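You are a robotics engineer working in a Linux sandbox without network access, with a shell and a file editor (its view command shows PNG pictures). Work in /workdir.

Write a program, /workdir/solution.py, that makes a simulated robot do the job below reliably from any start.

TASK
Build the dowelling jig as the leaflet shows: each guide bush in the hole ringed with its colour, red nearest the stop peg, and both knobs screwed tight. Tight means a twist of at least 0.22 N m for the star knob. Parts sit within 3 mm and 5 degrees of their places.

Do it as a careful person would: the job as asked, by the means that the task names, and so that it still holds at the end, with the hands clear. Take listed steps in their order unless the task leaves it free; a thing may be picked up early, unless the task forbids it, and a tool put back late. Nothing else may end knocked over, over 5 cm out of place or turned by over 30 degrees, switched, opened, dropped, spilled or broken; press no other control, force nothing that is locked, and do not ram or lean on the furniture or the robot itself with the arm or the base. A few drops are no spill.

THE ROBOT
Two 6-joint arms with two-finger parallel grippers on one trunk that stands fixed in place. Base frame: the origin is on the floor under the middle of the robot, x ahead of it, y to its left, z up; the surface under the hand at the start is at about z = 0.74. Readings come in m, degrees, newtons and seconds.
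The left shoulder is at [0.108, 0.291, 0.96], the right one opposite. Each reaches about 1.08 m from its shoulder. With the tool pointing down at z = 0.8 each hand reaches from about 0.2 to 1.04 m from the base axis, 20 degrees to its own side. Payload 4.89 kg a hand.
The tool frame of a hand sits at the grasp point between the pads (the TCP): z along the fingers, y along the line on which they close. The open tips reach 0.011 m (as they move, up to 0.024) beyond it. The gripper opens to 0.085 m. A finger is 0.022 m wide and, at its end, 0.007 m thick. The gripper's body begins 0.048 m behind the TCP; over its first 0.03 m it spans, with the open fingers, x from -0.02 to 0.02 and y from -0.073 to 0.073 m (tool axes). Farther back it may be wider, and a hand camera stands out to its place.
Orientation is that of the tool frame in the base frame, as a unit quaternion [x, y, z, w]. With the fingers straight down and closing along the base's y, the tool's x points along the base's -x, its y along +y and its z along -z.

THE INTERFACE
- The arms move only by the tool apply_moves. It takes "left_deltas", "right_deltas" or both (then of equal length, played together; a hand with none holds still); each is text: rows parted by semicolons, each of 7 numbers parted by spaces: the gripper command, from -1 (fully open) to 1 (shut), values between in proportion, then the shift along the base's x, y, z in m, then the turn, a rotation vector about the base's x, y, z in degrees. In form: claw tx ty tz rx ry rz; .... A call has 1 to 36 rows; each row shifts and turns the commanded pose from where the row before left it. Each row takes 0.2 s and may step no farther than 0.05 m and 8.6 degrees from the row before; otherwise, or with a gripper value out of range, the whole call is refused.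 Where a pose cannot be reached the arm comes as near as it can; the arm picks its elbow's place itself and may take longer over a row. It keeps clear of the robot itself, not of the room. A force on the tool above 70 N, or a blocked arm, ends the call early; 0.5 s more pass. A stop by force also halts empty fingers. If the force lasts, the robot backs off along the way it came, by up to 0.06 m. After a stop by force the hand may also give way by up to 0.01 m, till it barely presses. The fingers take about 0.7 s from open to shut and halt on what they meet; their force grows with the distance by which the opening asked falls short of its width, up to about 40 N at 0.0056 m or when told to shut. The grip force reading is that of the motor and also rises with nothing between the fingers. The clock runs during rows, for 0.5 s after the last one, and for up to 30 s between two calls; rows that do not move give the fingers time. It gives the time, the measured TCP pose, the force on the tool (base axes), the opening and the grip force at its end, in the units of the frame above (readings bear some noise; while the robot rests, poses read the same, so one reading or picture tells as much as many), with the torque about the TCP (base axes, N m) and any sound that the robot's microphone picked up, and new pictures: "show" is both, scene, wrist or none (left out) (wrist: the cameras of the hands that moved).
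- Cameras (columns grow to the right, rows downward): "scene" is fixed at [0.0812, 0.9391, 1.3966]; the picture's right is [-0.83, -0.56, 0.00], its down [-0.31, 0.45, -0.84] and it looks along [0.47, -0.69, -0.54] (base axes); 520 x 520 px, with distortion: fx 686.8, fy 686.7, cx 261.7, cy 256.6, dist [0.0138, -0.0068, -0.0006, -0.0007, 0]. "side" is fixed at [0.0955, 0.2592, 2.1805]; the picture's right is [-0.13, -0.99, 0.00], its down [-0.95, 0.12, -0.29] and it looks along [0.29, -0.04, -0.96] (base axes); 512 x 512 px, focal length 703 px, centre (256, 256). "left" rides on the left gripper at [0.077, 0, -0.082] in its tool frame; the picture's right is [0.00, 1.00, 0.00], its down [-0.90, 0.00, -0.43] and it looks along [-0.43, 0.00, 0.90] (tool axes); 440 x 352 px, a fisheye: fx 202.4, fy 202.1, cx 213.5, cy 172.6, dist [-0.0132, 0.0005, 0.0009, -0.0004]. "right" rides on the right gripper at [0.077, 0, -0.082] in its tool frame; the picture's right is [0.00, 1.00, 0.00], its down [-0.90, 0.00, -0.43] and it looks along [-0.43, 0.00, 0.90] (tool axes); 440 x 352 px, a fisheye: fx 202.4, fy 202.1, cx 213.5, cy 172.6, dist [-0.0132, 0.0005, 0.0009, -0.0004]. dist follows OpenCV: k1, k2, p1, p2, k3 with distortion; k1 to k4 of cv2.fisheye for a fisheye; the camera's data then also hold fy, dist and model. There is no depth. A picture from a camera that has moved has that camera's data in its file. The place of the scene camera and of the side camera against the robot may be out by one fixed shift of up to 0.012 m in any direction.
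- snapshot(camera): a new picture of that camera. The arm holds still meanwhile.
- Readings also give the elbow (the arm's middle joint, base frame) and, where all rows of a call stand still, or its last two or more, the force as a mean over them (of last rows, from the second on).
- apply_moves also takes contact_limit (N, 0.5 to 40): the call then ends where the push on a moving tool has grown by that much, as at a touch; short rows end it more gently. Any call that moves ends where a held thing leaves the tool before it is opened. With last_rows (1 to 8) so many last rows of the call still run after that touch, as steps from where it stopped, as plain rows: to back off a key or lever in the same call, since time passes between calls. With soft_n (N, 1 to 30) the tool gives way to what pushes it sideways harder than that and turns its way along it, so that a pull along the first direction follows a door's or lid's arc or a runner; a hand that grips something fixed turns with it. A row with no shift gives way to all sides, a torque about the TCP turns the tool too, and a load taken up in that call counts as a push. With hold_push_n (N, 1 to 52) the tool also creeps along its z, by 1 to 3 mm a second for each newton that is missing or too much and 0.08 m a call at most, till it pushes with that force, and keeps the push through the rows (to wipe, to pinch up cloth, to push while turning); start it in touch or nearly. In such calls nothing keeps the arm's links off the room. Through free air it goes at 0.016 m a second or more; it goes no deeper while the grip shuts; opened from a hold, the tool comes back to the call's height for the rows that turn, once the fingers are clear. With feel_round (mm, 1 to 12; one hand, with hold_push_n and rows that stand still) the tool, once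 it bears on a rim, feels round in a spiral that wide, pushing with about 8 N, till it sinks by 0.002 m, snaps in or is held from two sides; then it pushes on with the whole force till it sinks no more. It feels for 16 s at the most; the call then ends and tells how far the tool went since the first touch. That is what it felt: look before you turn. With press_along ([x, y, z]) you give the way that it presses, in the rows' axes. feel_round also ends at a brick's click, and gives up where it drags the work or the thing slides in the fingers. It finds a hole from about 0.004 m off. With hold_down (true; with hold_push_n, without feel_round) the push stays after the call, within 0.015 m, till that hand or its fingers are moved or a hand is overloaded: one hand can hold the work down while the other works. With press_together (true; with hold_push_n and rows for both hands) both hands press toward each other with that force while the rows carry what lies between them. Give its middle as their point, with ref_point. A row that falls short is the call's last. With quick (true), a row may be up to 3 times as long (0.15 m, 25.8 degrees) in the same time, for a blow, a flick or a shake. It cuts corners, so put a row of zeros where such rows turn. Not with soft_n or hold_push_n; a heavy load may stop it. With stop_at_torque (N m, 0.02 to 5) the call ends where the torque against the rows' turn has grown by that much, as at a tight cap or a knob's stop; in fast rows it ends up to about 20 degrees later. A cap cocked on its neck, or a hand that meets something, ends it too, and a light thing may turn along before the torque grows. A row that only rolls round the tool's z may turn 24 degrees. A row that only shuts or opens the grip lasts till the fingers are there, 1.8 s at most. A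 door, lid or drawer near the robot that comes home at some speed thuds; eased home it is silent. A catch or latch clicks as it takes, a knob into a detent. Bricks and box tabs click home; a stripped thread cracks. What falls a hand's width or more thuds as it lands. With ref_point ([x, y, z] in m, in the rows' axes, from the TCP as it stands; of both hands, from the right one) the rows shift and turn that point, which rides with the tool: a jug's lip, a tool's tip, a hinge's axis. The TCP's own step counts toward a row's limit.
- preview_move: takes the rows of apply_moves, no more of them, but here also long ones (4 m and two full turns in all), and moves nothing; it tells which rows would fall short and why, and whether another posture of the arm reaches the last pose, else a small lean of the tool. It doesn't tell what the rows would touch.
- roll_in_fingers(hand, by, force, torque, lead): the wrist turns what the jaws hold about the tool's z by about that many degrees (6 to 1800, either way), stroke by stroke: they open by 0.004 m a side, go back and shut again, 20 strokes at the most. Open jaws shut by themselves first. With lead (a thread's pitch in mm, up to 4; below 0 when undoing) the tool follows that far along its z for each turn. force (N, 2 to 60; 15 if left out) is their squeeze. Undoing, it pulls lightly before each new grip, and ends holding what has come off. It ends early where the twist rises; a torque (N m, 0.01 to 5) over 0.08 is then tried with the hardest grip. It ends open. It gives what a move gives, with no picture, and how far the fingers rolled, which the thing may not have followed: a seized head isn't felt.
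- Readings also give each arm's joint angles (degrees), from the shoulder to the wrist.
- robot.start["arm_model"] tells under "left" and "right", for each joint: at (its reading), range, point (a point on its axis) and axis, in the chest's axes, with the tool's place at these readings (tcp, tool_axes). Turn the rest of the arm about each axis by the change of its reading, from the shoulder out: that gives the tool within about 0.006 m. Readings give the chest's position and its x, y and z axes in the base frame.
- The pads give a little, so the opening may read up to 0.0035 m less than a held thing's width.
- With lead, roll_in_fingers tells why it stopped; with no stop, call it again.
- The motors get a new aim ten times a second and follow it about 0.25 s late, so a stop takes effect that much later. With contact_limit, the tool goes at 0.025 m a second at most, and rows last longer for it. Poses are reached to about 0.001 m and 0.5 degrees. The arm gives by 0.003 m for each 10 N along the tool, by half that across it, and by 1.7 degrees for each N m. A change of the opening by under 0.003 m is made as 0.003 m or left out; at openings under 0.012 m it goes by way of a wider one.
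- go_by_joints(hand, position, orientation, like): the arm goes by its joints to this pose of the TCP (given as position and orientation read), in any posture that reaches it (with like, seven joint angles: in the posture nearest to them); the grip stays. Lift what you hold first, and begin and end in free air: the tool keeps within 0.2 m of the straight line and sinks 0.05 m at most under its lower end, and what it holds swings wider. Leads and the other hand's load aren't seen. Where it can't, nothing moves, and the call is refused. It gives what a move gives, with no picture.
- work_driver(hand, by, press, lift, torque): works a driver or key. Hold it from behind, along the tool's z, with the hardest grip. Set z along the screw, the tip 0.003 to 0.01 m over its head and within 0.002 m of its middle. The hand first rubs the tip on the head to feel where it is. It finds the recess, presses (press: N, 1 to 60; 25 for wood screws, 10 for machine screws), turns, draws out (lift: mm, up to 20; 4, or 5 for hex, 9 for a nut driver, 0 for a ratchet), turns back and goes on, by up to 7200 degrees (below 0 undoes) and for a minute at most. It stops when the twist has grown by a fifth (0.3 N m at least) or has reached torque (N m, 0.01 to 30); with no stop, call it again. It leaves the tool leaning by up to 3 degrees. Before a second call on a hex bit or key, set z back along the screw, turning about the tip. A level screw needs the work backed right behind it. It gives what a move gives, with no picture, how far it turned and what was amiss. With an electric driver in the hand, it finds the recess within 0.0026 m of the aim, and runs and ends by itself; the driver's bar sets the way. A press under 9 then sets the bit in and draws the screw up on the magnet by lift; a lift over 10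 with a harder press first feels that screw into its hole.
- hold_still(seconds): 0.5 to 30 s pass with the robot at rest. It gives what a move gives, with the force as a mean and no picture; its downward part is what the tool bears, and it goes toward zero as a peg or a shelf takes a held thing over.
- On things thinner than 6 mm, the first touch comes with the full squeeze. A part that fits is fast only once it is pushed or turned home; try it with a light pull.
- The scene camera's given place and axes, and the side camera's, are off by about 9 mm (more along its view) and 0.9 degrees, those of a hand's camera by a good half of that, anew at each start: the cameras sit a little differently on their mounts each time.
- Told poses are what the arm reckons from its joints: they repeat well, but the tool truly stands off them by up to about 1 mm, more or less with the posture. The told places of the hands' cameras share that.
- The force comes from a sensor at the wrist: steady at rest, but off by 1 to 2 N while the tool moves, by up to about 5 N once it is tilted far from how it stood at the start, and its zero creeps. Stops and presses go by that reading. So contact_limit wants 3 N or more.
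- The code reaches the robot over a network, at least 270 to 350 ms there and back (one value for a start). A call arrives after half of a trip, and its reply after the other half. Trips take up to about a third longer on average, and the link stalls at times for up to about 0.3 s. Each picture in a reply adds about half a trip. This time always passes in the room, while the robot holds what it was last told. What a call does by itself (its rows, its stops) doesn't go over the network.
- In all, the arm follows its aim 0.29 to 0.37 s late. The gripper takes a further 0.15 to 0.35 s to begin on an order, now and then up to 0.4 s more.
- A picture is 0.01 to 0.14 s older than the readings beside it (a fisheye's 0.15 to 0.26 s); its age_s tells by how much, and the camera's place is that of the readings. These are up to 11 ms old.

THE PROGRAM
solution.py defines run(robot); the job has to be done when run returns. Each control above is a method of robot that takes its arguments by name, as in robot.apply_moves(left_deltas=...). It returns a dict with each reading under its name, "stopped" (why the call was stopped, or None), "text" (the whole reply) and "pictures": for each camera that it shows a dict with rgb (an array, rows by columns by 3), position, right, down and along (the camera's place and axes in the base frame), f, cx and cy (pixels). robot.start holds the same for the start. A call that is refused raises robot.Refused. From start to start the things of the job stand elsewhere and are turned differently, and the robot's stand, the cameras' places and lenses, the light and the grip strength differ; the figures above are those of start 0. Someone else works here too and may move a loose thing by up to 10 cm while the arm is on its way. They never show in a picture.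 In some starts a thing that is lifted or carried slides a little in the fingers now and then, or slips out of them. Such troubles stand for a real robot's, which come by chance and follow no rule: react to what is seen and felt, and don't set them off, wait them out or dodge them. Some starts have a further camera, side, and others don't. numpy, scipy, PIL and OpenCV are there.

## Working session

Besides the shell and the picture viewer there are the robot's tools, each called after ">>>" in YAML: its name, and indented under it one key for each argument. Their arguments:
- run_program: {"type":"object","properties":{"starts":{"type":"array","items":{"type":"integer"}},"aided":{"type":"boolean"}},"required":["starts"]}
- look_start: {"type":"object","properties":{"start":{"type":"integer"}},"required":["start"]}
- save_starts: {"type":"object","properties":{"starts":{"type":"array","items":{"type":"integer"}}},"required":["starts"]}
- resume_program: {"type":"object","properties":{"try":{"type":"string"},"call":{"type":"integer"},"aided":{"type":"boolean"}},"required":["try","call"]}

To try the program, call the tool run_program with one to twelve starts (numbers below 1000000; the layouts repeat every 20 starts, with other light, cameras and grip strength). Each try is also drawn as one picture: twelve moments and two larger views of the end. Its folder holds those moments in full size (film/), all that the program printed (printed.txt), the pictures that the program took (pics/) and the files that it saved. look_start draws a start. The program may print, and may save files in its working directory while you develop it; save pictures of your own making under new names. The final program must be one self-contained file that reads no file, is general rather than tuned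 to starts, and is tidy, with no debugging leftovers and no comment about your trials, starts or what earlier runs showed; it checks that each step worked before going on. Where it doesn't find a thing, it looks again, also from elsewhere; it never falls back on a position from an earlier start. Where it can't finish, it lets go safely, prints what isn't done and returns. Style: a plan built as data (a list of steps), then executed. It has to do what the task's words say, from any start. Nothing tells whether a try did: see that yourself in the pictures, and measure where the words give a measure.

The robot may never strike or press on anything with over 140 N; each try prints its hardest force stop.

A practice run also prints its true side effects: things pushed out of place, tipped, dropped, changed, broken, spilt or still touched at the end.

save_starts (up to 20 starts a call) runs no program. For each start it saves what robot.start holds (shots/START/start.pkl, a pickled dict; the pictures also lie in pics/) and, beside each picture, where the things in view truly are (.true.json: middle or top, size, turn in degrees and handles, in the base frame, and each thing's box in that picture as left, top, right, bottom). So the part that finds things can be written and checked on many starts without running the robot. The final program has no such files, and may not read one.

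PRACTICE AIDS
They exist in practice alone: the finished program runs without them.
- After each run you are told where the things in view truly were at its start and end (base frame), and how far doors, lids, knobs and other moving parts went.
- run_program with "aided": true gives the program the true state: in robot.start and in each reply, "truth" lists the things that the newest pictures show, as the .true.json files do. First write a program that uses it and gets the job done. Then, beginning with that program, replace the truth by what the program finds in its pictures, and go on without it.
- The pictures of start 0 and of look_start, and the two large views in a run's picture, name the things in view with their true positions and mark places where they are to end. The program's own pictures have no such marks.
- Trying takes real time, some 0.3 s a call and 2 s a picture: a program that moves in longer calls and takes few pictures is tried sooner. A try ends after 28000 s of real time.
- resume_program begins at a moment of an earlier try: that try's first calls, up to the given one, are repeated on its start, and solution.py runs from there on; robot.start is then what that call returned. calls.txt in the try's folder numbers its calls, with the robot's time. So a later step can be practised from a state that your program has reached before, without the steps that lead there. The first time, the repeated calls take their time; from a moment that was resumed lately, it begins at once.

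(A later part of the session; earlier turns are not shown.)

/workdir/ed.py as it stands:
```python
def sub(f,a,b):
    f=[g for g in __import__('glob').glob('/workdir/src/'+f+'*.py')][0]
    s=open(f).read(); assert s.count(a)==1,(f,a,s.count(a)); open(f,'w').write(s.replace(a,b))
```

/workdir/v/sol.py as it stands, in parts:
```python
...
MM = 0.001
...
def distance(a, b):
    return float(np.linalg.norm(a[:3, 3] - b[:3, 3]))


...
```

```bash
cd /workdir; cat src/60*.py; ls src
```

```text
# ---------------------------------------------------------------- keeping track of the bench

TRAVEL_Z, CLEAR_Z = 0.94, 0.88
LEAFLET_LOOKS = [(0.50, 0.17, 1.04, 0, 35), (0.48, 0.32, 1.02, -20, 35), (0.46, 0.17, 0.98, 15, 45)]
SURVEY = [(0.42, 0.16, 0.95, 0), (0.42, 0.42, 0.95, 0), (0.55, 0.32, 0.88, 100), (0.60, 0.32, 0.88, 0),
          (0.55, 0.32, 0.88, -100), (0.60, 0.14, 0.95, 0), (0.78, 0.14, 0.95, 0), (0.80, 0.42, 0.95, 0)]
SECOND_SURVEY = [(0.66, 0.46, 0.92, 50), (0.36, 0.36, 0.92, 100), (0.36, 0.20, 0.92, -60), (0.68, 0.22, 0.92, -60)]
FINDING_ORDER = [BASE, BAR, FENCE, RED, YELLOW, BLUE, WASHER, SPACER, KNOB, PEG]
CLEAR_LEAD, MOST_MISFIT = 0.15, 0.6


def gap_to(tool, opening, cloud):
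    """The distance from a hand to the nearest of some points; below 0 where one lies inside it."""
    points = carry(invert(tool), cloud[np.linalg.norm(cloud - tool[:3, 3], axis=1) < 0.25])
    boxes = hand_boxes(opening)
    beyond = np.maximum(boxes[:, :1] - points, points - boxes[:, 1:])
    return np.min(np.linalg.norm(beyond.clip(0), axis=-1) + beyond.max(-1).clip(None, 0), initial=0.1)


def unperched(kind):
    return FLAT_WASHER if kind is WASHER else kind


class Bench:
    """What stands on the table and where, and the ways over it."""

    def __init__(self, rig):
        self.rig = rig
        self.leaflet = self.base = None
        self.racks, self.loose, self.fitted = [], [], []
        self.failed_grips, self.doubted = [], []

    def things(self, but=None):
        return [thing for thing in [self.leaflet, self.base] + self.racks + self.loose + self.fitted
                if thing and thing is not but]

    def around(self, part):
        """The other things, but for those that a part stands on or in."""
        return [thing for thing in self.things(but=part) if not thing.contains(part.foot, 2 * MM + part.kind.perch)]

    def arm_for(self, point):
        return self.rig.left if point[1] > 0 else self.rig.right

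    def cramped(self, arm, pose, margin):
        """Whether the hand or its load would come within a margin of the leaflet or of the wall behind it."""
        if not self.leaflet:
            return False
        load = carry(pose, arm.load.cloud()[::5] if arm.load else np.zeros((1, 3)))
        farthest = max(pose[0, 3] + max(0.085, 0.115 * pose[0, 0]), load[:, 0].max())
        return (farthest + margin > self.leaflet.pose[0, 3] + WALL_BEHIND_LEAFLET or self.leaflet.contains(load, margin)
                or gap_to(pose, arm.asked_opening, self.leaflet.cloud()[::3]) < margin)

    def drawn_back(self, arm, pose):
        """The pose, drawn back toward the robot until it has room."""
        while any(self.cramped(arm, shift(x=-back) @ pose, 0.035) for back in (0, 0.1, 0.2)) and pose[0, 3] > 0.35:
            pose = shift(x=-0.02) @ pose
        return pose

    def route(self, arm, goal):
        """Waypoints up, across and down to a pose, round the leaflet where need be."""
        ends = [at_height(pose, max(pose[2, 3], TRAVEL_Z)) for pose in (arm.pose, goal)]
        for limit in (1.2, 0.7, 0.62, 0.54, 0.46):
            across = [shift(x=min(0, limit - pose[0, 3])) @ pose for pose in ends]
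            if not any(self.cramped(arm, pose, 0.02) for pose in arm.line(*across)[:-1]):
                break
        waypoints = [arm.pose]
        for pose in (ends[0], *across, ends[1], goal):
            if distance(pose, waypoints[-1]) > 0.1 * MM or np.abs(turn_between(pose, waypoints[-1])).max() > 0.01:
                waypoints.append(pose)
        return waypoints[1:]

    def park(self, arm):
        try:
            if distance(arm.pose, arm.parked) > 0.01:
                arm.go(*self.route(arm, arm.parked))
        except Stuck:
            if arm.pose[2, 3] < TRAVEL_Z - 0.02:
                raise
            arm.unwind()

    def park_both(self):
        for arm in self.rig.arms:
            self.park(arm)

    def look_from(self, arm, pose):
        self.park(arm.other)
        return arm.look(*self.route(arm, pose))

    def come_down(self, arm, pose, **options):
        """Goes to a pose, by feel from where the fingers could meet something. Tells whether they did."""
        self.park(arm.other)
        arm.go(*self.route(arm, at_height(pose, max(pose[2, 3], CLEAR_Z))))
        return arm.feel_to(pose, **options)

    def glance(self, routes):
        """Views from where the arms get to on their routes, be it short of the ends."""
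        try:
            self.rig.move({arm: arm.way(route) for arm, route in routes.items()}, rest=3, show='wrist')
        except Stuck:
            self.rig.move({arm: [] for arm in routes}, rest=3, show='wrist')
        return [arm.view() for arm in routes]

    def look_with_both(self, x, y, z, yaw, pitch=0):
        poses = {arm: hand_pose(x, arm.sign * y, z, arm.sign * yaw, pitch) for arm in self.rig.arms}
        return self.glance({arm: [self.drawn_back(arm, pose)] for arm, pose in poses.items()})

    def look_closely(self, point, z, yaws=(-50, 50), arm=None):
        """Views of a point from different sides."""
        arm = arm or self.arm_for(point)
        poses = [hand_pose(*point[:2], z, yaw) @ shift(x=-0.02) for yaw in yaws]
        if arm.heading(arm.pose)[1] > 0:
            poses.reverse()
        self.park(arm.other)
        return [view for pose in poses for view in self.glance({arm: self.route(arm, self.drawn_back(arm, pose))})]

    def candidates(self, kind, count, views, anywhere):
        """Where a kind of part may be: as parts are laid out, or anywhere, which takes in the tops of other things."""
        places = [(kind, None)]
        if anywhere:
            decks = [self.base] + self.racks + [thing for thing in self.fitted + self.loose if thing.kind.long]
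            places += [(unperched(kind), deck) for deck in decks + [None] * (kind.perch > 0)]
        fits = [fit for sought, deck in places
                for fit in search(sought, views, self.rig.table, self.things(), count, deck)]
        return sorted(fits, key=lambda fit: -fit.match)

    def find(self, kind, count, views, anywhere=False, share=1.0):
        """Up to so many parts of a kind that show with this share of the usual clearness.

        Doubtful places get a closer look, which is added to the views.
        """
        fits = self.candidates(kind, count, views, anywhere)
        weakest = fits[count - 1].match if len(fits) >= count else 0
        rivals = [fit for fit in fits[:count + 2] if fit.match > max(weakest - CLEAR_LEAD, kind.least_match / 2)]
        print(kind.name, [(round(float(f.match), 2), f.middle / MM, round(lean_of(f.pose))) for f in rivals])  # DEV
        unsure = len(rivals) > count or weakest < kind.least_match
        doubtful = [fit for fit in rivals
                    if (unsure and fit.match < weakest + CLEAR_LEAD) or anywhere or lean_of(fit.pose) > 20]
        if doubtful:
            for fit in doubtful:
                views += self.look_closely(fit.middle, max(0.87, fit.middle[2] + 0.1), (-75, 75))
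            fits = self.candidates(kind, count, views, anywhere)
            print('  again', [(round(float(f.match), 2), f.middle / MM, round(lean_of(f.pose))) for f in fits[:count + 1]])  # DEV
        return [fit for fit in fits[:count] if fit.match > share * kind.least_match]

    def find_all(self, kind, count, views, anywhere=False):
        """So many parts of a kind. If they don't show, it looks from elsewhere and makes do with fainter sightings."""
        for stations, share in (([], 1.0), (SECOND_SURVEY, 0.65)):
            for station in stations:
                views += self.look_from_both(*station)
            found = self.find(kind, count, views, anywhere, share)
            if len(found) == count:
                return found
        raise Trouble(f'no {kind.name} is to be seen')

    def look_from_both(self, *station):
        for arm in self.rig.arms:
            if arm.sign * arm.pose[1, 3] < 0.13 or arm.pose[2, 3] < 0.91:
                self.park(arm)
        return self.look_with_both(*station)

    def sight_leaflet(self):
        """Looks ahead until the leaflet is seen, and gives the pair of views that show it."""
        for station in LEAFLET_LOOKS:
            pair = self.look_with_both(*station)
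            self.leaflet = find_leaflet(pair)
            if self.leaflet:
                return pair
        raise Trouble('no leaflet is to be seen')

    def line_up_cameras(self):
        """Looks the table over until its pattern tells how the hand cameras sit, and gives the pairs of views."""
        pairs = []
        for stations in (SURVEY, SECOND_SURVEY):
            pairs += [self.look_with_both(*station) for station in stations]
            (self.rig.left.mount, self.rig.right.mount), misfits = zip(*map(calibrate, zip(*pairs)))
            print('misfits', misfits)  # DEV
            if max(misfits) < MOST_MISFIT:
                return pairs
        raise Trouble('the cameras could not be lined up')

    def survey(self, kinds):
        """Finds the leaflet, the table, the base, the racks and these parts."""
        views = []
        for pair in [self.sight_leaflet()] + self.line_up_cameras():
            for arm, view in zip(self.rig.arms, pair):
                view.remount(arm.mount)
                views.append(view)
        self.leaflet = fit_leaflet(self.leaflet.pose, views)
        far_edge = self.leaflet.pose[0, 3] + TABLE_BEHIND_LEAFLET
        self.rig.table = np.minimum(table_top(views), (far_edge, np.inf)).astype(np.float32)
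        print('leaflet', self.leaflet.match, self.leaflet.pose[:3, 3], self.rig.table.ravel())  # DEV
        for view in views:
            view.refer_to(self.rig.table)
        self.base = self.rig.base = self.find_all(BASE, 1, views)[0]
        for kind in FINDING_ORDER[1:]:
            if kind is WASHER:
                blocks = find_racks(views, self.rig.table, self.things())
                self.racks = [block for block in blocks if block.middle[0] < self.leaflet.pose[0, 3] + 0.05]
            self.loose += self.find_all(kind, kinds.count(kind), views)

    def find_again(self, thing, seat):
        """Looks for a lost thing near its last place, all over the table, and on the jig if it was on or over it."""
        def promise(fit):
            failures = sum(np.linalg.norm(tool[:2, 3] - fit.middle[:2]) < 0.02 for tool in self.failed_grips)
            return fit.match - 0.1 * failures - CLEAR_LEAD * ramp(np.linalg.norm(fit.middle - thing.middle), 0, 0.3)

        self.loose = [other for other in self.loose if other is not thing]
        kind = WASHER if thing.kind is FLAT_WASHER else thing.kind
        views = self.look_closely(thing.middle, 0.96)
        views += [view for x, y, _, yaw in SURVEY for view in self.look_from_both(x, y, 0.95, yaw)]
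        found = self.find(kind, 2, views, anywhere=True)
        on_jig = any(other.contains(thing.cloud(), 2 * MM) for other in [self.base] + self.fitted)
        above_seat = np.linalg.norm(thing.pose[:2, 3] - seat[:2, 3]) < 0.015
        if on_jig or above_seat:
            near = self.look_closely(thing.middle, 0.92, (-75, 75))
            poses = [pose for pose, likely in ((thing.pose, on_jig), (seat, above_seat)) if likely]
            raised = [Thing(unperched(kind), shift(z=z * MM) @ pose) for pose in poses for z in range(0, 25, 6)]
            fits = [follow(guess, near, self.things(), rise=3, tip=2) for guess in raised]
            found += [fit for fit in fits if fit.match > kind.least_match]
        self.loose.append(max(found or self.find_all(kind, 1, views, anywhere=True), key=promise))

    def jig(self):
        """The base with what has been fitted to it, as one thing."""
        parts = [Thing(part.kind, invert(self.base.pose) @ part.pose) for part in self.fitted]
        return Thing(replace(BASE, paint='any', parts=parts), self.base.pose)

    def move_jig(self, motion):
        for thing in [self.base] + self.fitted:
            thing.pose = motion @ thing.pose

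    def sight_jig(self, views, blockers=(), ends=False):
        """Follows the jig, and tells whether it was seen, if asked with its ends and not only its long sides.

        Without its ends it is not followed lengthwise. A faint sighting counts only if it shows no change.
        """
        jig, blockers = self.jig(), [self.leaflet, *self.racks, *self.loose, *blockers]
        seen = follow(jig, views, blockers)
        length = seen.pose[:3, 0]
        ends_show = edge_match(jig.kind, seen.pose, views, blockers, facing=[length])[0] > 0.25
        if not ends_show:
            seen.pose = shift(*length * (length @ (jig.middle - seen.middle))) @ seen.pose
        moved = np.linalg.norm(seen.cloud() - jig.cloud(), axis=1).max()
        print(f'  jig {seen.match:.2f}', (seen.middle - jig.middle)[:2] / MM, round(wrap(yaw_of(seen.pose) - yaw_of(jig.pose)), 2), edge_match(jig.kind, seen.pose, views, blockers, facing=[seen.pose[:3, 0]]))  # DEV
        if seen.match < (0.2 if moved < 2.5 * MM else 0.4) or ends and not ends_show:
            return False
        self.move_jig(seen.pose @ invert(jig.pose))
        return True

    def find_jig(self):
        """Looks for the jig with an empty hand, from high up and from three sides."""
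        jig, holder = self.jig(), self.rig.holder
        views = self.look_closely(jig.middle, 1.0, (-60, 0, 60), holder and holder.other)
        known = [self.leaflet] + self.racks + self.loose
        fits = [follow(jig, views, known)] + search(jig.kind, views, self.rig.table, known, 1)
        seen = max(fits, key=lambda fit: fit.match)
        print(f'  find_jig {seen.match:.2f}', (seen.middle - jig.middle)[:2] / MM, round(wrap(yaw_of(seen.pose) - yaw_of(jig.pose)), 2), np.array([f.match for f in fits]))  # DEV
        if seen.match < 0.25:
            raise Trouble('the jig is not to be seen')
        self.move_jig(seen.pose @ invert(jig.pose))
10_geometry.py
20_views.py
30_fitting.py
40_finding.py
50_arms.py
60_bench.py
70_steps.py
80_plan.py
```

```bash
cd /workdir; cat chaos15.py; cat buildy.sh; cat final.sh; grep -n "def lean_of" -A4 src/10*.py; grep -n "def distance" -A3 src/10*.py; grep -n "failed_grips" src/*.py | cut -c1-150
```

```text
# ---- dev: parts let fall right over their seats, a phantom under the bar, a skewed line-up
_done = []
def _truth(name):
    for _, _, r in _L.log[::-1]:
        c = [(np.array(t['centre']) / MM, t['tilt'], t['yaw']) for t in r.get('truth', []) if name.split()[-1] in t['name'] and name.split()[0] in t['name']] if r['pictures'] else []
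        if c: return c
_find_again = Bench.find_again
def _fa(self, thing, seat):
    try: _find_again(self, thing, seat)
    except Trouble:
        print('NOT FOUND', _truth(thing.kind.name)); raise
    part = self.loose[-1]
    print('FOUND', part.kind.name, round(part.match, 2), part.middle / MM, round(lean_of(part.pose)), 'true', _truth(part.kind.name))
Bench.find_again = _fa
ATTEMPTS = 6; PLAN = PLAN[:11]
_enter = enter
def enter(step, arm, seat, push=10):
    n = PLAN.index(step); k = int(arm.rig.robot.start['left_position'][0] * 1e4)
    if step not in _done and n in (2, 8, (0, 5, 10, 6)[k % 4]):
        _done.append(step)
        arm.go(shift(z=-6 * MM) @ arm.pose, stride=0.003, contact_limit=4)
        part = arm.held; arm.release()
        raise Lost(part, 'was let fall over its seat')
    if step not in _done and n in (3, 9):
        _done.append(step)
        arm.go(turn_about(arm.pose[:3, 3], Z, k + n * 70) @ shift(x=1.6 * MM) @ turn_about(arm.pose[:3, 3], Z, -k - n * 70) @ arm.pose, rest=2)
    return _enter(step, arm, seat, push)
_take_hold = take_hold
def take_hold(bench, step):
    if PLAN.index(step) == 9 and 'phantom' not in _done:
        _done.append('phantom')
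        part = [t for t in bench.loose if t.kind.name == 'washer'][0]
        part.kind, part.pose = FLAT_WASHER, bench.base.pose @ shift(0.124, 0.01, 0.024)
    return _take_hold(bench, step)
cd /workdir; cat src/[0-9]*.py > solution.py; echo "CHAOS = $2" >> solution.py; cat $1 wrap.py >> solution.py; python3 -c "import solution"
cd /workdir; cat src/[0-9]*.py | grep -v '# DEV$' | python3 -c "
import sys,re
open('solution.py','w').write(re.sub(r'\n{4,}', '\n\n\n', sys.stdin.read()))"
python3 -c "import solution"; cp solution.py final_copy.py
56:def lean_of(pose):
57-    return np.arccos(np.clip(pose[2, 2], -1, 1)) / DEG
58-
59-
60-def turn_between(a, b):
65:def distance(a, b):
66-    return float(np.linalg.norm(a[:3, 3] - b[:3, 3]))
67-
68-
src/60_bench.py:33:        self.failed_grips, self.doubted = [], []
src/60_bench.py:206:            failures = sum(np.linalg.norm(tool[:2, 3] - fit.middle[:2]) < 0.02 for tool in self.failed_grips)
src/70_steps.py:168:                   for failed in bench.failed_grips)
src/70_steps.py:218:            bench.failed_grips.append(part.pose @ hold.pose)
src/70_steps.py:236:        bench.failed_grips.append(tool)
```

```bash
cd /workdir; cp -r src src_043; python3 - <<'E'
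from ed import sub
sub('60', "self.failed_grips, self.doubted = [], []", "self.failed_grips, self.false_poses, self.doubted = [], [], []")
sub('60', """for tool in self.failed_grips)
            return fit.match""", """for tool in self.failed_grips)
            failures += 1.5 * sum(distance(pose, fit.pose) < 4 * MM for pose in self.false_poses)
            return fit.match""")
sub('70', """        bench.failed_grips.append(tool)
        lodged""", """        bench.failed_grips.append(tool)
        bench.false_poses.append(part.pose)
        lodged""")
E
sed -e 's/^ATTEMPTS = 6; PLAN = PLAN\[:11\]/ATTEMPTS = 7; PLAN = PLAN[:1]/' -e 's/n in (2, 8, (0, 5, 10, 6)\[k % 4\])/n == 0/' chaos15.py > chaos16.py
bash buildy.sh chaos16.py 0
```

```text
(no output)
```

>>> run_program:
  starts: [316]
  aided: true

```text
start 316: the program ran to its end; ended at 1264 s after 206 calls; force stops 0; side effects: none; picture: runs/044_start316/film.png
truly, at the start (base frame, m): black jig base middle [0.69, 0.029, 0.787], turned 97.0 degrees; stop peg middle [0.474, 0.126, 0.758], turned -95.0 degrees; cherry fence middle [0.535, 0.18, 0.765], turned -90.0 degrees; red guide bush middle [0.826, 0.053, 0.753], turned 119.0 degrees; yellow guide bush middle [0.62, 0.385, 0.753], turned 145.0 degrees; blue guide bush middle [0.586, 0.278, 0.753], turned -12.0 degrees; maple guide bar middle [0.801, 0.342, 0.749], turned 148.0 degrees; walnut spacer middle [0.497, -0.164, 0.757], turned 54.0 degrees; wide washer middle [0.57, -0.223, 0.763], turned -90.0 degrees; walnut spacer middle [0.838, -0.088, 0.757], turned 117.0 degrees; wide washer middle [0.57, -0.287, 0.763], turned -90.0 degrees; star knob middle [0.636, -0.276, 0.751], turned -119.0 degrees; star knob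 middle [0.544, -0.067, 0.751], turned 115.0 degrees
truly, at the end (base frame, m): black jig base middle [0.69, 0.028, 0.787], turned 97.0 degrees; stop peg middle [0.683, -0.046, 0.768], turned -139.0 degrees; cherry fence middle [0.535, 0.18, 0.765], turned -90.0 degrees; red guide bush middle [0.826, 0.053, 0.753], turned 119.0 degrees; yellow guide bush middle [0.62, 0.385, 0.753], turned 145.0 degrees; blue guide bush middle [0.586, 0.278, 0.753], turned -12.0 degrees; maple guide bar middle [0.801, 0.342, 0.749], turned 148.0 degrees; walnut spacer middle [0.497, -0.164, 0.757], turned 54.0 degrees; wide washer middle [0.57, -0.223, 0.763], turned -90.0 degrees; walnut spacer middle [0.838, -0.088, 0.757], turned 117.0 degrees; wide washer middle [0.57, -0.287, 0.763], turned -90.0 degrees; star knob middle [0.636, -0.276, 0.751], turned -119.0 degrees; star knob middle [0.544, -0.067, 0.751], turned 115.0 degrees
Trouble: the stop peg was let fall over its seat. | Trouble: the stop peg could not be gripped. | Trouble: the stop peg could not be gripped. | Trouble: the stop peg could not be gripped. | Trouble: the stop peg could not be gripped. | Trouble: the stop peg could not be gripped. | Trouble: the stop peg could not be gripped. | Stopped, as the stop peg could not be fitted. | Not done: stop peg
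```

```bash
cd /workdir; grep -n "FOUND\|Trouble" runs/044_start316/out.txt | cut -c1-170; ls -la --time-style=full-iso runs/044_start316 | head; uptime; nproc
```

```text
39:Trouble: the stop peg was let fall over its seat.
42:FOUND stop peg 0.84 [682.92 -45.29 774.47] 180 true [(array([683., -44., 768.]), 0, -139.0)]
48:Trouble: the stop peg could not be gripped.
51:FOUND stop peg 0.83 [683.16 -45.48 776.33] 0 true [(array([683., -44., 768.]), 0, -139.0)]
56:Trouble: the stop peg could not be gripped.
59:FOUND stop peg 0.71 [834.7  -91.01 750.5 ] 180 true [(array([683., -46., 768.]), 0, -139.0)]
64:Trouble: the stop peg could not be gripped.
67:FOUND stop peg 0.66 [800.75 338.02 765.  ] 0 true [(array([683., -46., 768.]), 0, -139.0)]
73:Trouble: the stop peg could not be gripped.
76:FOUND stop peg 0.65 [839.06 318.14 768.5 ] 180 true [(array([683., -46., 768.]), 0, -139.0)]
82:Trouble: the stop peg could not be gripped.
85:FOUND stop peg 0.7 [839.09 317.67 768.5 ] 180 true [(array([683., -46., 768.]), 0, -139.0)]
91:Trouble: the stop peg could not be gripped.
total 46772
drwxr-xr-x   4 agent agent     4096 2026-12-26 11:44:59.457091425 +0000 .
drwxr-xr-x 155 agent agent     4096 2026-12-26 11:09:57.304990929 +0000 ..
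-rw-r--r--   1 agent agent     4868 1970-01-01 00:00:00.000000000 +0000 calls.txt
drwxr-xr-x   2 agent agent     4096 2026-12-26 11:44:59.437091424 +0000 film
-rw-r--r--   1 agent agent  1335810 1970-01-01 00:00:00.000000000 +0000 film.png
-rw-r--r--   1 agent agent 46403630 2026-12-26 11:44:07.641088948 +0000 log.pkl
-rw-r--r--   1 agent agent     5832 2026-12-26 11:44:07.627088681 +0000 out.txt
drwxr-xr-x   2 agent agent    20480 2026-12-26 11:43:56.972215734 +0000 pics
-rw-r--r--   1 agent agent      395 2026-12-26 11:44:07.627088681 +0000 printed.txt
 11:45:13 up 21:33,  0 users,  load average: 0.08, 0.23, 0.23
2
```

```bash
cd /workdir; cp src_043/*.py src/; bash final.sh; python3 lint.py; wc -l solution.py; grep -n -i "DEV\|chaos\|truth\|open(\|pickle\|robot.log" solution.py | head; diff solution.py runs/039_start300/solution.py
```

```text
lines 1837 False long: []
unused def run
undefined []
1837 solution.py
966,971c966,967
<     def feel_to(self, pose, **options):
<         """Goes slowly to a pose, and tells whether a touch stopped it."""
<         return self.go(pose, stride=0.004, contact_limit=5, **options)
< 
<     def look(self, *waypoints):
<         self.go(*waypoints, rest=3, show='wrist')
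---
>     def look(self, *waypoints, **options):
>         self.go(*waypoints, rest=3, show='wrist', **options)
1039c1035
< TRAVEL_Z, CLEAR_Z = 0.94, 0.88
---
> TRAVEL_Z = 0.94
1125,1130d1120
<     def come_down(self, arm, pose, **options):
<         """Goes to a pose, by feel from where the fingers could meet something. Tells whether they did."""
<         self.park(arm.other)
<         arm.go(*self.route(arm, at_height(pose, max(pose[2, 3], CLEAR_Z))))
<         return arm.feel_to(pose, **options)
< 
1233,1234c1223,1224
<     def find_again(self, thing, seat):
<         """Looks for a lost thing near its last place, all over the table, and on the jig if it was on or over it."""
---
>     def find_again(self, thing):
>         """Looks for a lost thing near its last place, all over the table, and over its seat if it was on the jig."""
1244,1246c1234
<         on_jig = any(other.contains(thing.cloud(), 2 * MM) for other in [self.base] + self.fitted)
<         above_seat = np.linalg.norm(thing.pose[:2, 3] - seat[:2, 3]) < 0.015
<         if on_jig or above_seat:
---
>         if any(other.contains(thing.cloud(), 2 * MM) for other in [self.base] + self.fitted):
1248,1249c1236
<             poses = [pose for pose, likely in ((thing.pose, on_jig), (seat, above_seat)) if likely]
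<             raised = [Thing(unperched(kind), shift(z=z * MM) @ pose) for pose in poses for z in range(0, 25, 6)]
---
>             raised = [Thing(unperched(kind), shift(z=z * MM) @ thing.pose) for z in range(0, 25, 6)]
1489,1490c1476,1477
<     blocked = bench.come_down(arm, shift(z=0.01) @ tool)
<     if not blocked and arm.go(shift(z=-4 * MM) @ tool, stride=0.002, contact_limit=3):
---
>     arm.go(*bench.route(arm, shift(z=0.01) @ tool))
>     if arm.go(shift(z=-4 * MM) @ tool, stride=0.002, contact_limit=3):
1495,1509d1481
< def reach_for(bench, arm, part, hold):
<     """Brings the open hand down round a part, looking twice on the way. Tells whether it got deep enough to grip."""
<     clear = part.top + 5 * MM - carry(part.pose @ hold.pose, tip_reach(hold.width) * Z)[2]
<     for move, back in ((partial(bench.come_down, arm), clear + 0.05), (arm.feel_to, clear)):
<         if move(part.pose @ hold.pose @ shift(z=-back), rest=3, show='wrist'):
<             return False
<         seen = follow(part, [arm.view()], bench.things(but=part))
<         if seen.match < part.kind.least_match * (0.6 if np.linalg.norm(seen.middle - part.middle) < 2 * MM else 1):
<             bench.failed_grips.append(part.pose @ hold.pose)
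<             raise Lost(part, 'is not where it was')
<         part.pose = nearest_twin(seen, part.pose)
<     arm.feel_to(part.pose @ hold.pose)
<     return distance(arm.pose, part.pose @ hold.pose) < max(3 * MM, 0.45 * (clear - 5 * MM))
< 
< 
1511c1483
<     """Grips the nearest part that will do for a step."""
---
>     """Comes down on a part for a step, looking twice on the way, and grips it."""
1516c1488,1494
<     reached = reach_for(bench, arm, part, hold)
---
>     clear = part.top + 5 * MM - carry(part.pose @ hold.pose, tip_reach(hold.width) * Z)[2]
>     for look, back in ((partial(bench.look_from, arm), clear + 0.05), (arm.look, clear)):
>         seen = follow(part, [look(part.pose @ hold.pose @ shift(z=-back))], bench.things(but=part))
>         if seen.match < part.kind.least_match * (0.6 if np.linalg.norm(seen.middle - part.middle) < 2 * MM else 1):
>             bench.failed_grips.append(part.pose @ hold.pose)
>             raise Lost(part, 'is not where it was')
>         part.pose = nearest_twin(seen, part.pose)
1517a1496
>     arm.go(tool, stride=0.004, contact_limit=5)
1519c1498,1499
<     if not reached or not arm.grip(Thing(part.kind, shift(miss[0], 0, miss[2]) @ invert(hold.pose)), hold.width):
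---
>     load = Thing(part.kind, shift(miss[0], 0, miss[2]) @ invert(hold.pose))
>     if np.linalg.norm(miss) > max(3 * MM, 0.45 * (clear - 5 * MM)) or not arm.grip(load, hold.width):
1571c1551
<     taker.feel_to(taking)
---
>     taker.go(taking, stride=0.004, contact_limit=5)
1634c1614
< def enter(step, arm, seat, push=10):
---
> def enter(step, arm, seat):
1637c1617
<         arm.go(rest=3, hold_push_n=push, feel_round=4)
---
>         arm.go(rest=3, hold_push_n=10, feel_round=4)
1655,1656c1635
<     """Lets a loose part slide down its stud. A hard push on the stud's end would tip it out of the fingers."""
<     enter(step, arm, seat, push=4)
---
>     enter(step, arm, seat)
1717c1696,1699
<     bench.come_down(arm, free_place(bench, arm))
---
>     tool = free_place(bench, arm)
>     bench.park(arm.other)
>     arm.go(*bench.route(arm, shift(z=0.02) @ tool))
>     arm.go(tool, stride=0.003, contact_limit=5)
1809c1791
<                 bench.find_again(lost, bench.base.pose @ step.seat)
---
>                 bench.find_again(lost)
```

>>> run_program:
  starts: [400,404,406,408,410,412,414,416,417,418]

```text
start 400: the program ran to its end; ended at 1046 s after 207 calls; force stops 0; side effects: none; picture: runs/045_start400/film.png
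truly, at the start (base frame, m): black jig base middle [0.581, 0.124, 0.787], turned 71.0 degrees; stop peg middle [0.474, 0.481, 0.758], turned -26.0 degrees; cherry fence middle [0.4, 0.228, 0.751], turned 100.0 degrees; red guide bush middle [0.748, 0.067, 0.753], turned -166.0 degrees; yellow guide bush middle [0.5, 0.379, 0.753], turned 116.0 degrees; blue guide bush middle [0.559, 0.43, 0.753], turned -159.0 degrees; maple guide bar middle [0.656, 0.492, 0.749], turned 74.0 degrees; walnut spacer middle [0.585, -0.206, 0.757], turned 157.0 degrees; wide washer middle [0.47, -0.123, 0.763], turned -90.0 degrees; walnut spacer middle [0.364, -0.015, 0.757], turned 139.0 degrees; wide washer middle [0.47, -0.187, 0.763], turned -90.0 degrees; star knob middle [0.708, -0.199, 0.751], turned -127.0 degrees; star knob middle [0.679, -0.078, 0.751], turned 61.0 degrees; dowelling jig leaflet middle [0.885, 0.161, 0.873], turned -86.0 degrees
truly, at the end (base frame, m): black jig base middle [0.577, 0.123, 0.787], turned 69.0 degrees; stop peg middle [0.536, 0.061, 0.768], turned -152.0 degrees; cherry fence middle [0.53, 0.141, 0.771], turned -111.0 degrees; red guide bush middle [0.542, 0.087, 0.814], turned 173.0 degrees; yellow guide bush middle [0.558, 0.129, 0.814], turned 96.0 degrees; blue guide bush middle [0.575, 0.171, 0.814], turned -120.0 degrees; maple guide bar middle [0.558, 0.129, 0.807], turned 69.0 degrees; walnut spacer middle [0.596, 0.227, 0.781], turned 176.0 degrees; wide washer middle [0.52, 0.032, 0.817], turned -111.0 degrees; walnut spacer middle [0.52, 0.031, 0.781], turned 163.0 degrees; wide washer middle [0.597, 0.228, 0.817], turned 8.0 degrees; star knob middle [0.596, 0.228, 0.83], turned -80.0 degrees; star knob middle [0.52,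 0.032, 0.83], turned 98.0 degrees
The jig is built.

start 404: the program ran to its end; ended at 1042 s after 204 calls; force stops 0; side effects: none; picture: runs/045_start404/film.png
truly, at the start (base frame, m): black jig base middle [0.524, -0.116, 0.787], turned -157.0 degrees; stop peg middle [0.398, 0.174, 0.758], turned 131.0 degrees; cherry fence middle [0.673, 0.325, 0.759], turned 85.0 degrees; red guide bush middle [0.364, 0.127, 0.753], turned -65.0 degrees; yellow guide bush middle [0.617, 0.066, 0.753], turned -162.0 degrees; blue guide bush middle [0.74, 0.036, 0.753], turned 133.0 degrees; maple guide bar middle [0.518, 0.37, 0.749], turned 80.0 degrees; walnut spacer middle [0.52, -0.352, 0.757], turned -152.0 degrees; wide washer middle [0.47, -0.273, 0.763], turned -90.0 degrees; walnut spacer middle [0.787, -0.308, 0.757], turned 121.0 degrees; wide washer middle [0.47, -0.337, 0.763], turned -90.0 degrees; star knob middle [0.703, -0.358, 0.751], turned -174.0 degrees; star knob middle [0.627, -0.427, 0.751], turned -42.0 degrees; dowelling jig leaflet middle [0.893, -0.037, 0.873], turned -88.0 degrees
truly, at the end (base frame, m): black jig base middle [0.535, -0.135, 0.787], turned -169.0 degrees; stop peg middle [0.609, -0.136, 0.768], turned 113.0 degrees; cherry fence middle [0.545, -0.184, 0.771], turned 11.0 degrees; red guide bush middle [0.583, -0.145, 0.814], turned -68.0 degrees; yellow guide bush middle [0.539, -0.154, 0.814], turned 180.0 degrees; blue guide bush middle [0.495, -0.163, 0.814], turned 143.0 degrees; maple guide bar middle [0.539, -0.154, 0.807], turned -169.0 degrees; walnut spacer middle [0.436, -0.175, 0.781], turned 128.0 degrees; wide washer middle [0.641, -0.134, 0.817], turned -169.0 degrees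; walnut spacer middle [0.642, -0.134, 0.781], turned 13.0 degrees; wide washer middle [0.436, -0.175, 0.817], turned -78.0 degrees; star knob middle [0.642, -0.134, 0.83], turned 159.0 degrees; star knob middle [0.436, -0.175, 0.83], turned -27.0 degrees
The jig is built.

start 406: the program ran to its end; ended at 1114 s after 227 calls; force stops 0; side effects: none; picture: runs/045_start406/film.png
truly, at the start (base frame, m): black jig base middle [0.603, -0.083, 0.787], turned 86.0 degrees; stop peg middle [0.639, 0.191, 0.758], turned 7.0 degrees; cherry fence middle [0.442, 0.076, 0.764], turned -104.0 degrees; red guide bush middle [0.365, 0.131, 0.753], turned 37.0 degrees; yellow guide bush middle [0.739, 0.358, 0.753], turned 43.0 degrees; blue guide bush middle [0.507, 0.295, 0.753], turned -30.0 degrees; maple guide bar middle [0.648, 0.428, 0.749], turned 176.0 degrees; walnut spacer middle [0.367, -0.246, 0.757], turned 72.0 degrees; wide washer middle [0.47, -0.223, 0.763], turned -90.0 degrees; walnut spacer middle [0.489, -0.14, 0.757], turned 18.0 degrees; wide washer middle [0.47, -0.287, 0.763], turned -90.0 degrees; star knob middle [0.712, 0.104, 0.751], turned -30.0 degrees; star knob middle [0.694, -0.38, 0.751], turned -82.0 degrees
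truly, at the end (base frame, m): black jig base middle [0.6, -0.083, 0.787], turned 83.0 degrees; stop peg middle [0.575, -0.152, 0.768], turned -61.0 degrees; cherry fence middle [0.55, -0.077, 0.771], turned -97.0 degrees; red guide bush middle [0.575, -0.125, 0.814], turned 28.0 degrees; yellow guide bush middle [0.581, -0.08, 0.814], turned -39.0 degrees; blue guide bush middle [0.586, -0.036, 0.814], turned -85.0 degrees; maple guide bar middle [0.58, -0.08, 0.807], turned 83.0 degrees; walnut spacer middle [0.593, 0.024, 0.781], turned 50.0 degrees; wide washer middle [0.567, -0.185, 0.817], turned -82.0 degrees; walnut spacer middle [0.568, -0.184, 0.781], turned 6.0 degrees; wide washer middle [0.593, 0.023, 0.817], turned -37.0 degrees; star knob middle [0.592, 0.024, 0.83], turned -124.0 degrees; star knob middle [0.567, -0.184, 0.83], turned -9.0 degrees
Trouble: the red bush is not where it was.
The jig is built.

start 408: the program ran to its end; ended at 1151 s after 224 calls; force stops 0; side effects: none; picture: runs/045_start408/film.png
truly, at the start (base frame, m): black jig base middle [0.609, 0.102, 0.787], turned -14.0 degrees; stop peg middle [0.715, 0.23, 0.758], turned 178.0 degrees; cherry fence middle [0.365, 0.106, 0.759], turned -84.0 degrees; red guide bush middle [0.675, -0.048, 0.753], turned 52.0 degrees; yellow guide bush middle [0.58, 0.336, 0.753], turned 145.0 degrees; blue guide bush middle [0.517, 0.375, 0.753], turned 48.0 degrees; maple guide bar middle [0.698, 0.452, 0.749], turned 70.0 degrees; walnut spacer middle [0.549, -0.107, 0.757], turned -32.0 degrees; wide washer middle [0.47, -0.173, 0.763], turned -90.0 degrees; walnut spacer middle [0.634, -0.135, 0.757], turned 94.0 degrees; wide washer middle [0.47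, -0.237, 0.763], turned -90.0 degrees; star knob middle [0.435, -0.106, 0.751], turned -23.0 degrees; star knob middle [0.48, -0.356, 0.751], turned -94.0 degrees
truly, at the end (base frame, m): black jig base middle [0.608, 0.106, 0.787], turned -14.0 degrees; stop peg middle [0.542, 0.139, 0.768], turned -121.0 degrees; cherry fence middle [0.62, 0.155, 0.771], turned -14.0 degrees; red guide bush middle [0.57, 0.136, 0.814], turned 67.0 degrees; yellow guide bush middle [0.613, 0.125, 0.814], turned 42.0 degrees; blue guide bush middle [0.657, 0.114, 0.814], turned 19.0 degrees; maple guide bar middle [0.613, 0.125, 0.807], turned -14.0 degrees; walnut spacer middle [0.511, 0.15, 0.781], turned -88.0 degrees; wide washer middle [0.511, 0.151, 0.817], turned -119.0 degrees; walnut spacer middle [0.715, 0.101, 0.781], turned 150.0 degrees; wide washer middle [0.715, 0.101, 0.817], turned -89.0 degrees; star knob middle [0.511, 0.151, 0.83], turned 13.0 degrees; star knob middle [0.715, 0.1, 0.83], turned -105.0 degrees
Trouble: the fence is not where it was.
The jig is built.

start 410: the program ran to its end; ended at 1032 s after 210 calls; force stops 0; side effects: none; picture: runs/045_start410/film.png
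truly, at the start (base frame, m): black jig base middle [0.595, -0.04, 0.787], turned -90.0 degrees; stop peg middle [0.835, 0.159, 0.758], turned 95.0 degrees; cherry fence middle [0.431, 0.086, 0.764], turned -72.0 degrees; red guide bush middle [0.393, -0.134, 0.753], turned -17.0 degrees; yellow guide bush middle [0.407, 0.359, 0.753], turned 17.0 degrees; blue guide bush middle [0.722, -0.04, 0.753], turned 92.0 degrees; maple guide bar middle [0.7, 0.326, 0.749], turned -39.0 degrees; walnut spacer middle [0.55, -0.224, 0.757], turned -170.0 degrees; wide washer middle [0.47, -0.273, 0.763], turned -90.0 degrees; walnut spacer middle [0.462, -0.146, 0.757], turned 172.0 degrees; wide washer middle [0.47, -0.337, 0.763], turned -90.0 degrees; star knob middle [0.709, -0.362, 0.751], turned -151.0 degrees; star knob middle [0.595, -0.338, 0.751], turned -108.0 degrees; dowelling jig leaflet middle [0.865, -0.142, 0.873], turned -93.0 degrees
truly, at the end (base frame, m): black jig base middle [0.596, -0.041, 0.787], turned -95.0 degrees; stop peg middle [0.619, 0.03, 0.768], turned 17.0 degrees; cherry fence middle [0.646, -0.045, 0.771], turned -96.0 degrees; red guide bush middle [0.621, 0.003, 0.814], turned -3.0 degrees; yellow guide bush middle [0.617, -0.042, 0.814], turned -79.0 degrees; blue guide bush middle [0.612, -0.087, 0.814], turned 132.0 degrees; maple guide bar middle [0.617, -0.042, 0.807], turned -95.0 degrees; walnut spacer middle [0.607, -0.147, 0.781], turned -171.0 degrees; wide washer middle [0.626, 0.062, 0.817], turned -35.0 degrees; walnut spacer middle [0.626, 0.062, 0.781], turned 157.0 degrees; wide washer middle [0.606, -0.147, 0.817], turned -35.0 degrees; star knob middle [0.606, -0.147, 0.83], turned -129.0 degrees; star knob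 middle [0.626, 0.062, 0.83], turned -63.0 degrees
The jig is built.

start 412: the program ran to its end; ended at 1000 s after 203 calls; force stops 0; side effects: none; picture: runs/045_start412/film.png
truly, at the start (base frame, m): black jig base middle [0.572, -0.028, 0.787], turned -54.0 degrees; stop peg middle [0.7, 0.168, 0.758], turned -93.0 degrees; cherry fence middle [0.385, 0.18, 0.765], turned -90.0 degrees; red guide bush middle [0.462, 0.174, 0.753], turned 49.0 degrees; yellow guide bush middle [0.648, 0.399, 0.753], turned -9.0 degrees; blue guide bush middle [0.611, 0.287, 0.753], turned 2.0 degrees; maple guide bar middle [0.551, 0.35, 0.749], turned 0.0 degrees; walnut spacer middle [0.651, -0.244, 0.757], turned 69.0 degrees; wide washer middle [0.42, -0.223, 0.763], turned -90.0 degrees; walnut spacer middle [0.578, -0.362, 0.757], turned -96.0 degrees; wide washer middle [0.42, -0.287, 0.763], turned -90.0 degrees; star knob middle [0.356, -0.06, 0.751], turned -67.0 degrees; star knob middle [0.562, -0.25, 0.751], turned 177.0 degrees; dowelling jig leaflet middle [0.844, 0.099, 0.873], turned -87.0 degrees
truly, at the end (base frame, m): black jig base middle [0.559, -0.039, 0.787], turned -51.0 degrees; stop peg middle [0.525, 0.027, 0.768], turned -130.0 degrees; cherry fence middle [0.597, -0.008, 0.771], turned -51.0 degrees; red guide bush middle [0.546, 0.008, 0.814], turned 104.0 degrees; yellow guide bush middle [0.574, -0.027, 0.814], turned -75.0 degrees; blue guide bush middle [0.603, -0.062, 0.814], turned 26.0 degrees; maple guide bar middle [0.574, -0.027, 0.807], turned -51.0 degrees; walnut spacer middle [0.508, 0.055, 0.781], turned 111.0 degrees; wide washer middle [0.508, 0.055, 0.817], turned -52.0 degrees;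 walnut spacer middle [0.641, -0.108, 0.781], turned -36.0 degrees; wide washer middle [0.64, -0.108, 0.817], turned -111.0 degrees; star knob middle [0.508, 0.055, 0.83], turned -80.0 degrees; star knob middle [0.64, -0.108, 0.83], turned 90.0 degrees
The jig is built.

start 414: the program ran to its end; ended at 1272 s after 250 calls; force stops 0; side effects: none; picture: runs/045_start414/film.png
truly, at the start (base frame, m): black jig base middle [0.495, 0.01, 0.787], turned -90.0 degrees; stop peg middle [0.382, -0.101, 0.758], turned 85.0 degrees; cherry fence middle [0.284, 0.006, 0.759], turned 99.0 degrees; red guide bush middle [0.625, 0.114, 0.753], turned 154.0 degrees; yellow guide bush middle [0.708, 0.158, 0.753], turned -57.0 degrees; blue guide bush middle [0.518, 0.311, 0.753], turned -137.0 degrees; maple guide bar middle [0.459, 0.435, 0.749], turned 87.0 degrees; walnut spacer middle [0.622, 0.028, 0.757], turned 11.0 degrees; wide washer middle [0.37, -0.223, 0.763], turned -90.0 degrees; walnut spacer middle [0.462, -0.177, 0.757], turned 107.0 degrees; wide washer middle [0.37, -0.287, 0.763], turned -90.0 degrees; star knob middle [0.535, -0.263, 0.751], turned 106.0 degrees; star knob middle [0.436, -0.238, 0.751], turned -43.0 degrees; dowelling jig leaflet middle [0.807, -0.106, 0.873], turned -86.0 degrees
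truly, at the end (base frame, m): black jig base middle [0.494, 0.014, 0.787], turned -96.0 degrees; stop peg middle [0.516, 0.084, 0.768], turned 126.0 degrees; cherry fence middle [0.544, 0.009, 0.771], turned 85.0 degrees; red guide bush middle [0.519, 0.057, 0.814], turned 139.0 degrees; yellow guide bush middle [0.515, 0.012, 0.814], turned 134.0 degrees; blue guide bush middle [0.51, -0.032, 0.814], turned 128.0 degrees; maple guide bar middle [0.514, 0.012, 0.807], turned -96.0 degrees; walnut spacer middle [0.524, 0.116, 0.781], turned 17.0 degrees; wide washer middle [0.524, 0.117, 0.817], turned -35.0 degrees; walnut spacer middle [0.504, -0.092, 0.781], turned 69.0 degrees; wide washer middle [0.504, -0.092, 0.817], turned -36.0 degrees; star knob middle [0.504, -0.093, 0.83], turned 173.0 degrees; star knob middle [0.524, 0.117, 0.83], turned 153.0 degrees
Trouble: the guide bar is not where it was.
Trouble: the red bush slipped out of the fingers.
The jig is built.

start 416: the program ran to its end; ended at 1009 s after 209 calls; force stops 0; side effects: none; picture: runs/045_start416/film.png
truly, at the start (base frame, m): black jig base middle [0.69, 0.029, 0.787], turned 97.0 degrees; stop peg middle [0.474, 0.126, 0.758], turned -95.0 degrees; cherry fence middle [0.535, 0.18, 0.765], turned -90.0 degrees; red guide bush middle [0.826, 0.053, 0.753], turned 119.0 degrees; yellow guide bush middle [0.62, 0.385, 0.753], turned 145.0 degrees; blue guide bush middle [0.586, 0.278, 0.753], turned -12.0 degrees; maple guide bar middle [0.801, 0.342, 0.749], turned 148.0 degrees; walnut spacer middle [0.497, -0.164, 0.757], turned 54.0 degrees; wide washer middle [0.57, -0.223, 0.763], turned -90.0 degrees; walnut spacer middle [0.838, -0.088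, 0.757], turned 117.0 degrees; wide washer middle [0.57, -0.287, 0.763], turned -90.0 degrees; star knob middle [0.636, -0.276, 0.751], turned -119.0 degrees; star knob middle [0.544, -0.067, 0.751], turned 115.0 degrees
truly, at the end (base frame, m): black jig base middle [0.691, 0.025, 0.787], turned 91.0 degrees; stop peg middle [0.677, -0.048, 0.768], turned -167.0 degrees; cherry fence middle [0.642, 0.024, 0.771], turned -89.0 degrees; red guide bush middle [0.673, -0.021, 0.814], turned 91.0 degrees; yellow guide bush middle [0.671, 0.024, 0.814], turned 56.0 degrees; blue guide bush middle [0.67, 0.069, 0.814], turned -40.0 degrees; maple guide bar middle [0.671, 0.024, 0.807], turned 92.0 degrees; walnut spacer middle [0.669, 0.129, 0.781], turned 47.0 degrees; wide washer middle [0.674, -0.08, 0.817], turned -73.0 degrees; walnut spacer middle [0.675, -0.081, 0.781], turned 107.0 degrees; wide washer middle [0.669, 0.129, 0.817], turned -28.0 degrees; star knob middle [0.669, 0.13, 0.83], turned -55.0 degrees; star knob middle [0.674, -0.08, 0.83], turned 120.0 degrees
The jig is built.

start 417: the program ran to its end; ended at 943 s after 196 calls; force stops 0; side effects: none; picture: runs/045_start417/film.png
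truly, at the start (base frame, m): black jig base middle [0.667, -0.026, 0.787], turned 105.0 degrees; stop peg middle [0.496, 0.014, 0.758], turned 50.0 degrees; cherry fence middle [0.373, -0.077, 0.759], turned 97.0 degrees; red guide bush middle [0.499, 0.245, 0.753], turned -69.0 degrees; yellow guide bush middle [0.511, 0.11, 0.753], turned 34.0 degrees; blue guide bush middle [0.658, 0.24, 0.753], turned 48.0 degrees; maple guide bar middle [0.554, 0.34, 0.749], turned -164.0 degrees; walnut spacer middle [0.728, -0.216, 0.757], turned 175.0 degrees; wide washer middle [0.47, -0.273, 0.763], turned -90.0 degrees; walnut spacer middle [0.615, -0.259, 0.757], turned -144.0 degrees; wide washer middle [0.47, -0.337, 0.763], turned -90.0 degrees; star knob middle [0.558, -0.379, 0.751], turned 53.0 degrees; star knob middle [0.544, -0.291, 0.751], turned -76.0 degrees; dowelling jig leaflet middle [0.9, -0.043, 0.873], turned -95.0 degrees
truly, at the end (base frame, m): black jig base middle [0.667, -0.028, 0.787], turned 99.0 degrees; stop peg middle [0.663, -0.102, 0.768], turned 104.0 degrees; cherry fence middle [0.618, -0.036, 0.771], turned 99.0 degrees; red guide bush middle [0.655, -0.075, 0.814], turned -133.0 degrees; yellow guide bush middle [0.648, -0.031, 0.814], turned -2.0 degrees; blue guide bush middle [0.64, 0.014, 0.814], turned 42.0 degrees; maple guide bar middle [0.647, -0.031, 0.807], turned 99.0 degrees; walnut spacer middle [0.664, -0.135, 0.781], turned -154.0 degrees; wide washer middle [0.664, -0.135, 0.817], turned -24.0 degrees; walnut spacer middle [0.63, 0.072, 0.781], turned -132.0 degrees; wide washer middle [0.631, 0.072, 0.817], turned -21.0 degrees; star knob middle [0.63, 0.072, 0.83], turned 129.0 degrees; star knob middle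 [0.664, -0.135, 0.83], turned 8.0 degrees
The jig is built.

start 418: the program ran to its end; ended at 1286 s after 253 calls; force stops 0; side effects: none; picture: runs/045_start418/film.png
truly, at the start (base frame, m): black jig base middle [0.523, 0.033, 0.787], turned -80.0 degrees; stop peg middle [0.308, -0.064, 0.758], turned -69.0 degrees; cherry fence middle [0.333, 0.232, 0.759], turned -86.0 degrees; red guide bush middle [0.352, 0.069, 0.753], turned -45.0 degrees; yellow guide bush middle [0.423, 0.243, 0.753], turned -6.0 degrees; blue guide bush middle [0.693, 0.182, 0.753], turned -112.0 degrees; maple guide bar middle [0.595, 0.451, 0.749], turned 0.0 degrees; walnut spacer middle [0.367, 0.014, 0.757], turned 53.0 degrees; wide washer middle [0.42, -0.173, 0.763], turned -90.0 degrees; walnut spacer middle [0.361, -0.199, 0.757], turned 114.0 degrees; wide washer middle [0.42, -0.237, 0.763], turned -90.0 degrees; star knob middle [0.677, -0.051, 0.751], turned -145.0 degrees; star knob middle [0.527, -0.372, 0.751], turned -25.0 degrees; dowelling jig leaflet middle [0.853, 0.008, 0.873], turned -96.0 degrees
truly, at the end (base frame, m): black jig base middle [0.488, 0.04, 0.787], turned -100.0 degrees; stop peg middle [0.516, 0.109, 0.768], turned -94.0 degrees; cherry fence middle [0.538, 0.032, 0.771], turned 81.0 degrees; red guide bush middle [0.516, 0.08, 0.814], turned -54.0 degrees; yellow guide bush middle [0.509, 0.036, 0.814], turned -91.0 degrees; blue guide bush middle [0.501, -0.008, 0.814], turned 162.0 degrees; maple guide bar middle [0.508, 0.036, 0.807], turned -100.0 degrees; walnut spacer middle [0.526, 0.14, 0.781], turned 100.0 degrees; wide washer middle [0.526, 0.141, 0.817], turned -85.0 degrees; walnut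 spacer middle [0.491, -0.066, 0.781], turned 102.0 degrees; wide washer middle [0.491, -0.067, 0.817], turned -53.0 degrees; star knob middle [0.526, 0.14, 0.83], turned 166.0 degrees; star knob middle [0.491, -0.067, 0.83], turned 51.0 degrees
Trouble: the fence does not go in.
Trouble: the fence does not go in.
The jig is built.
```

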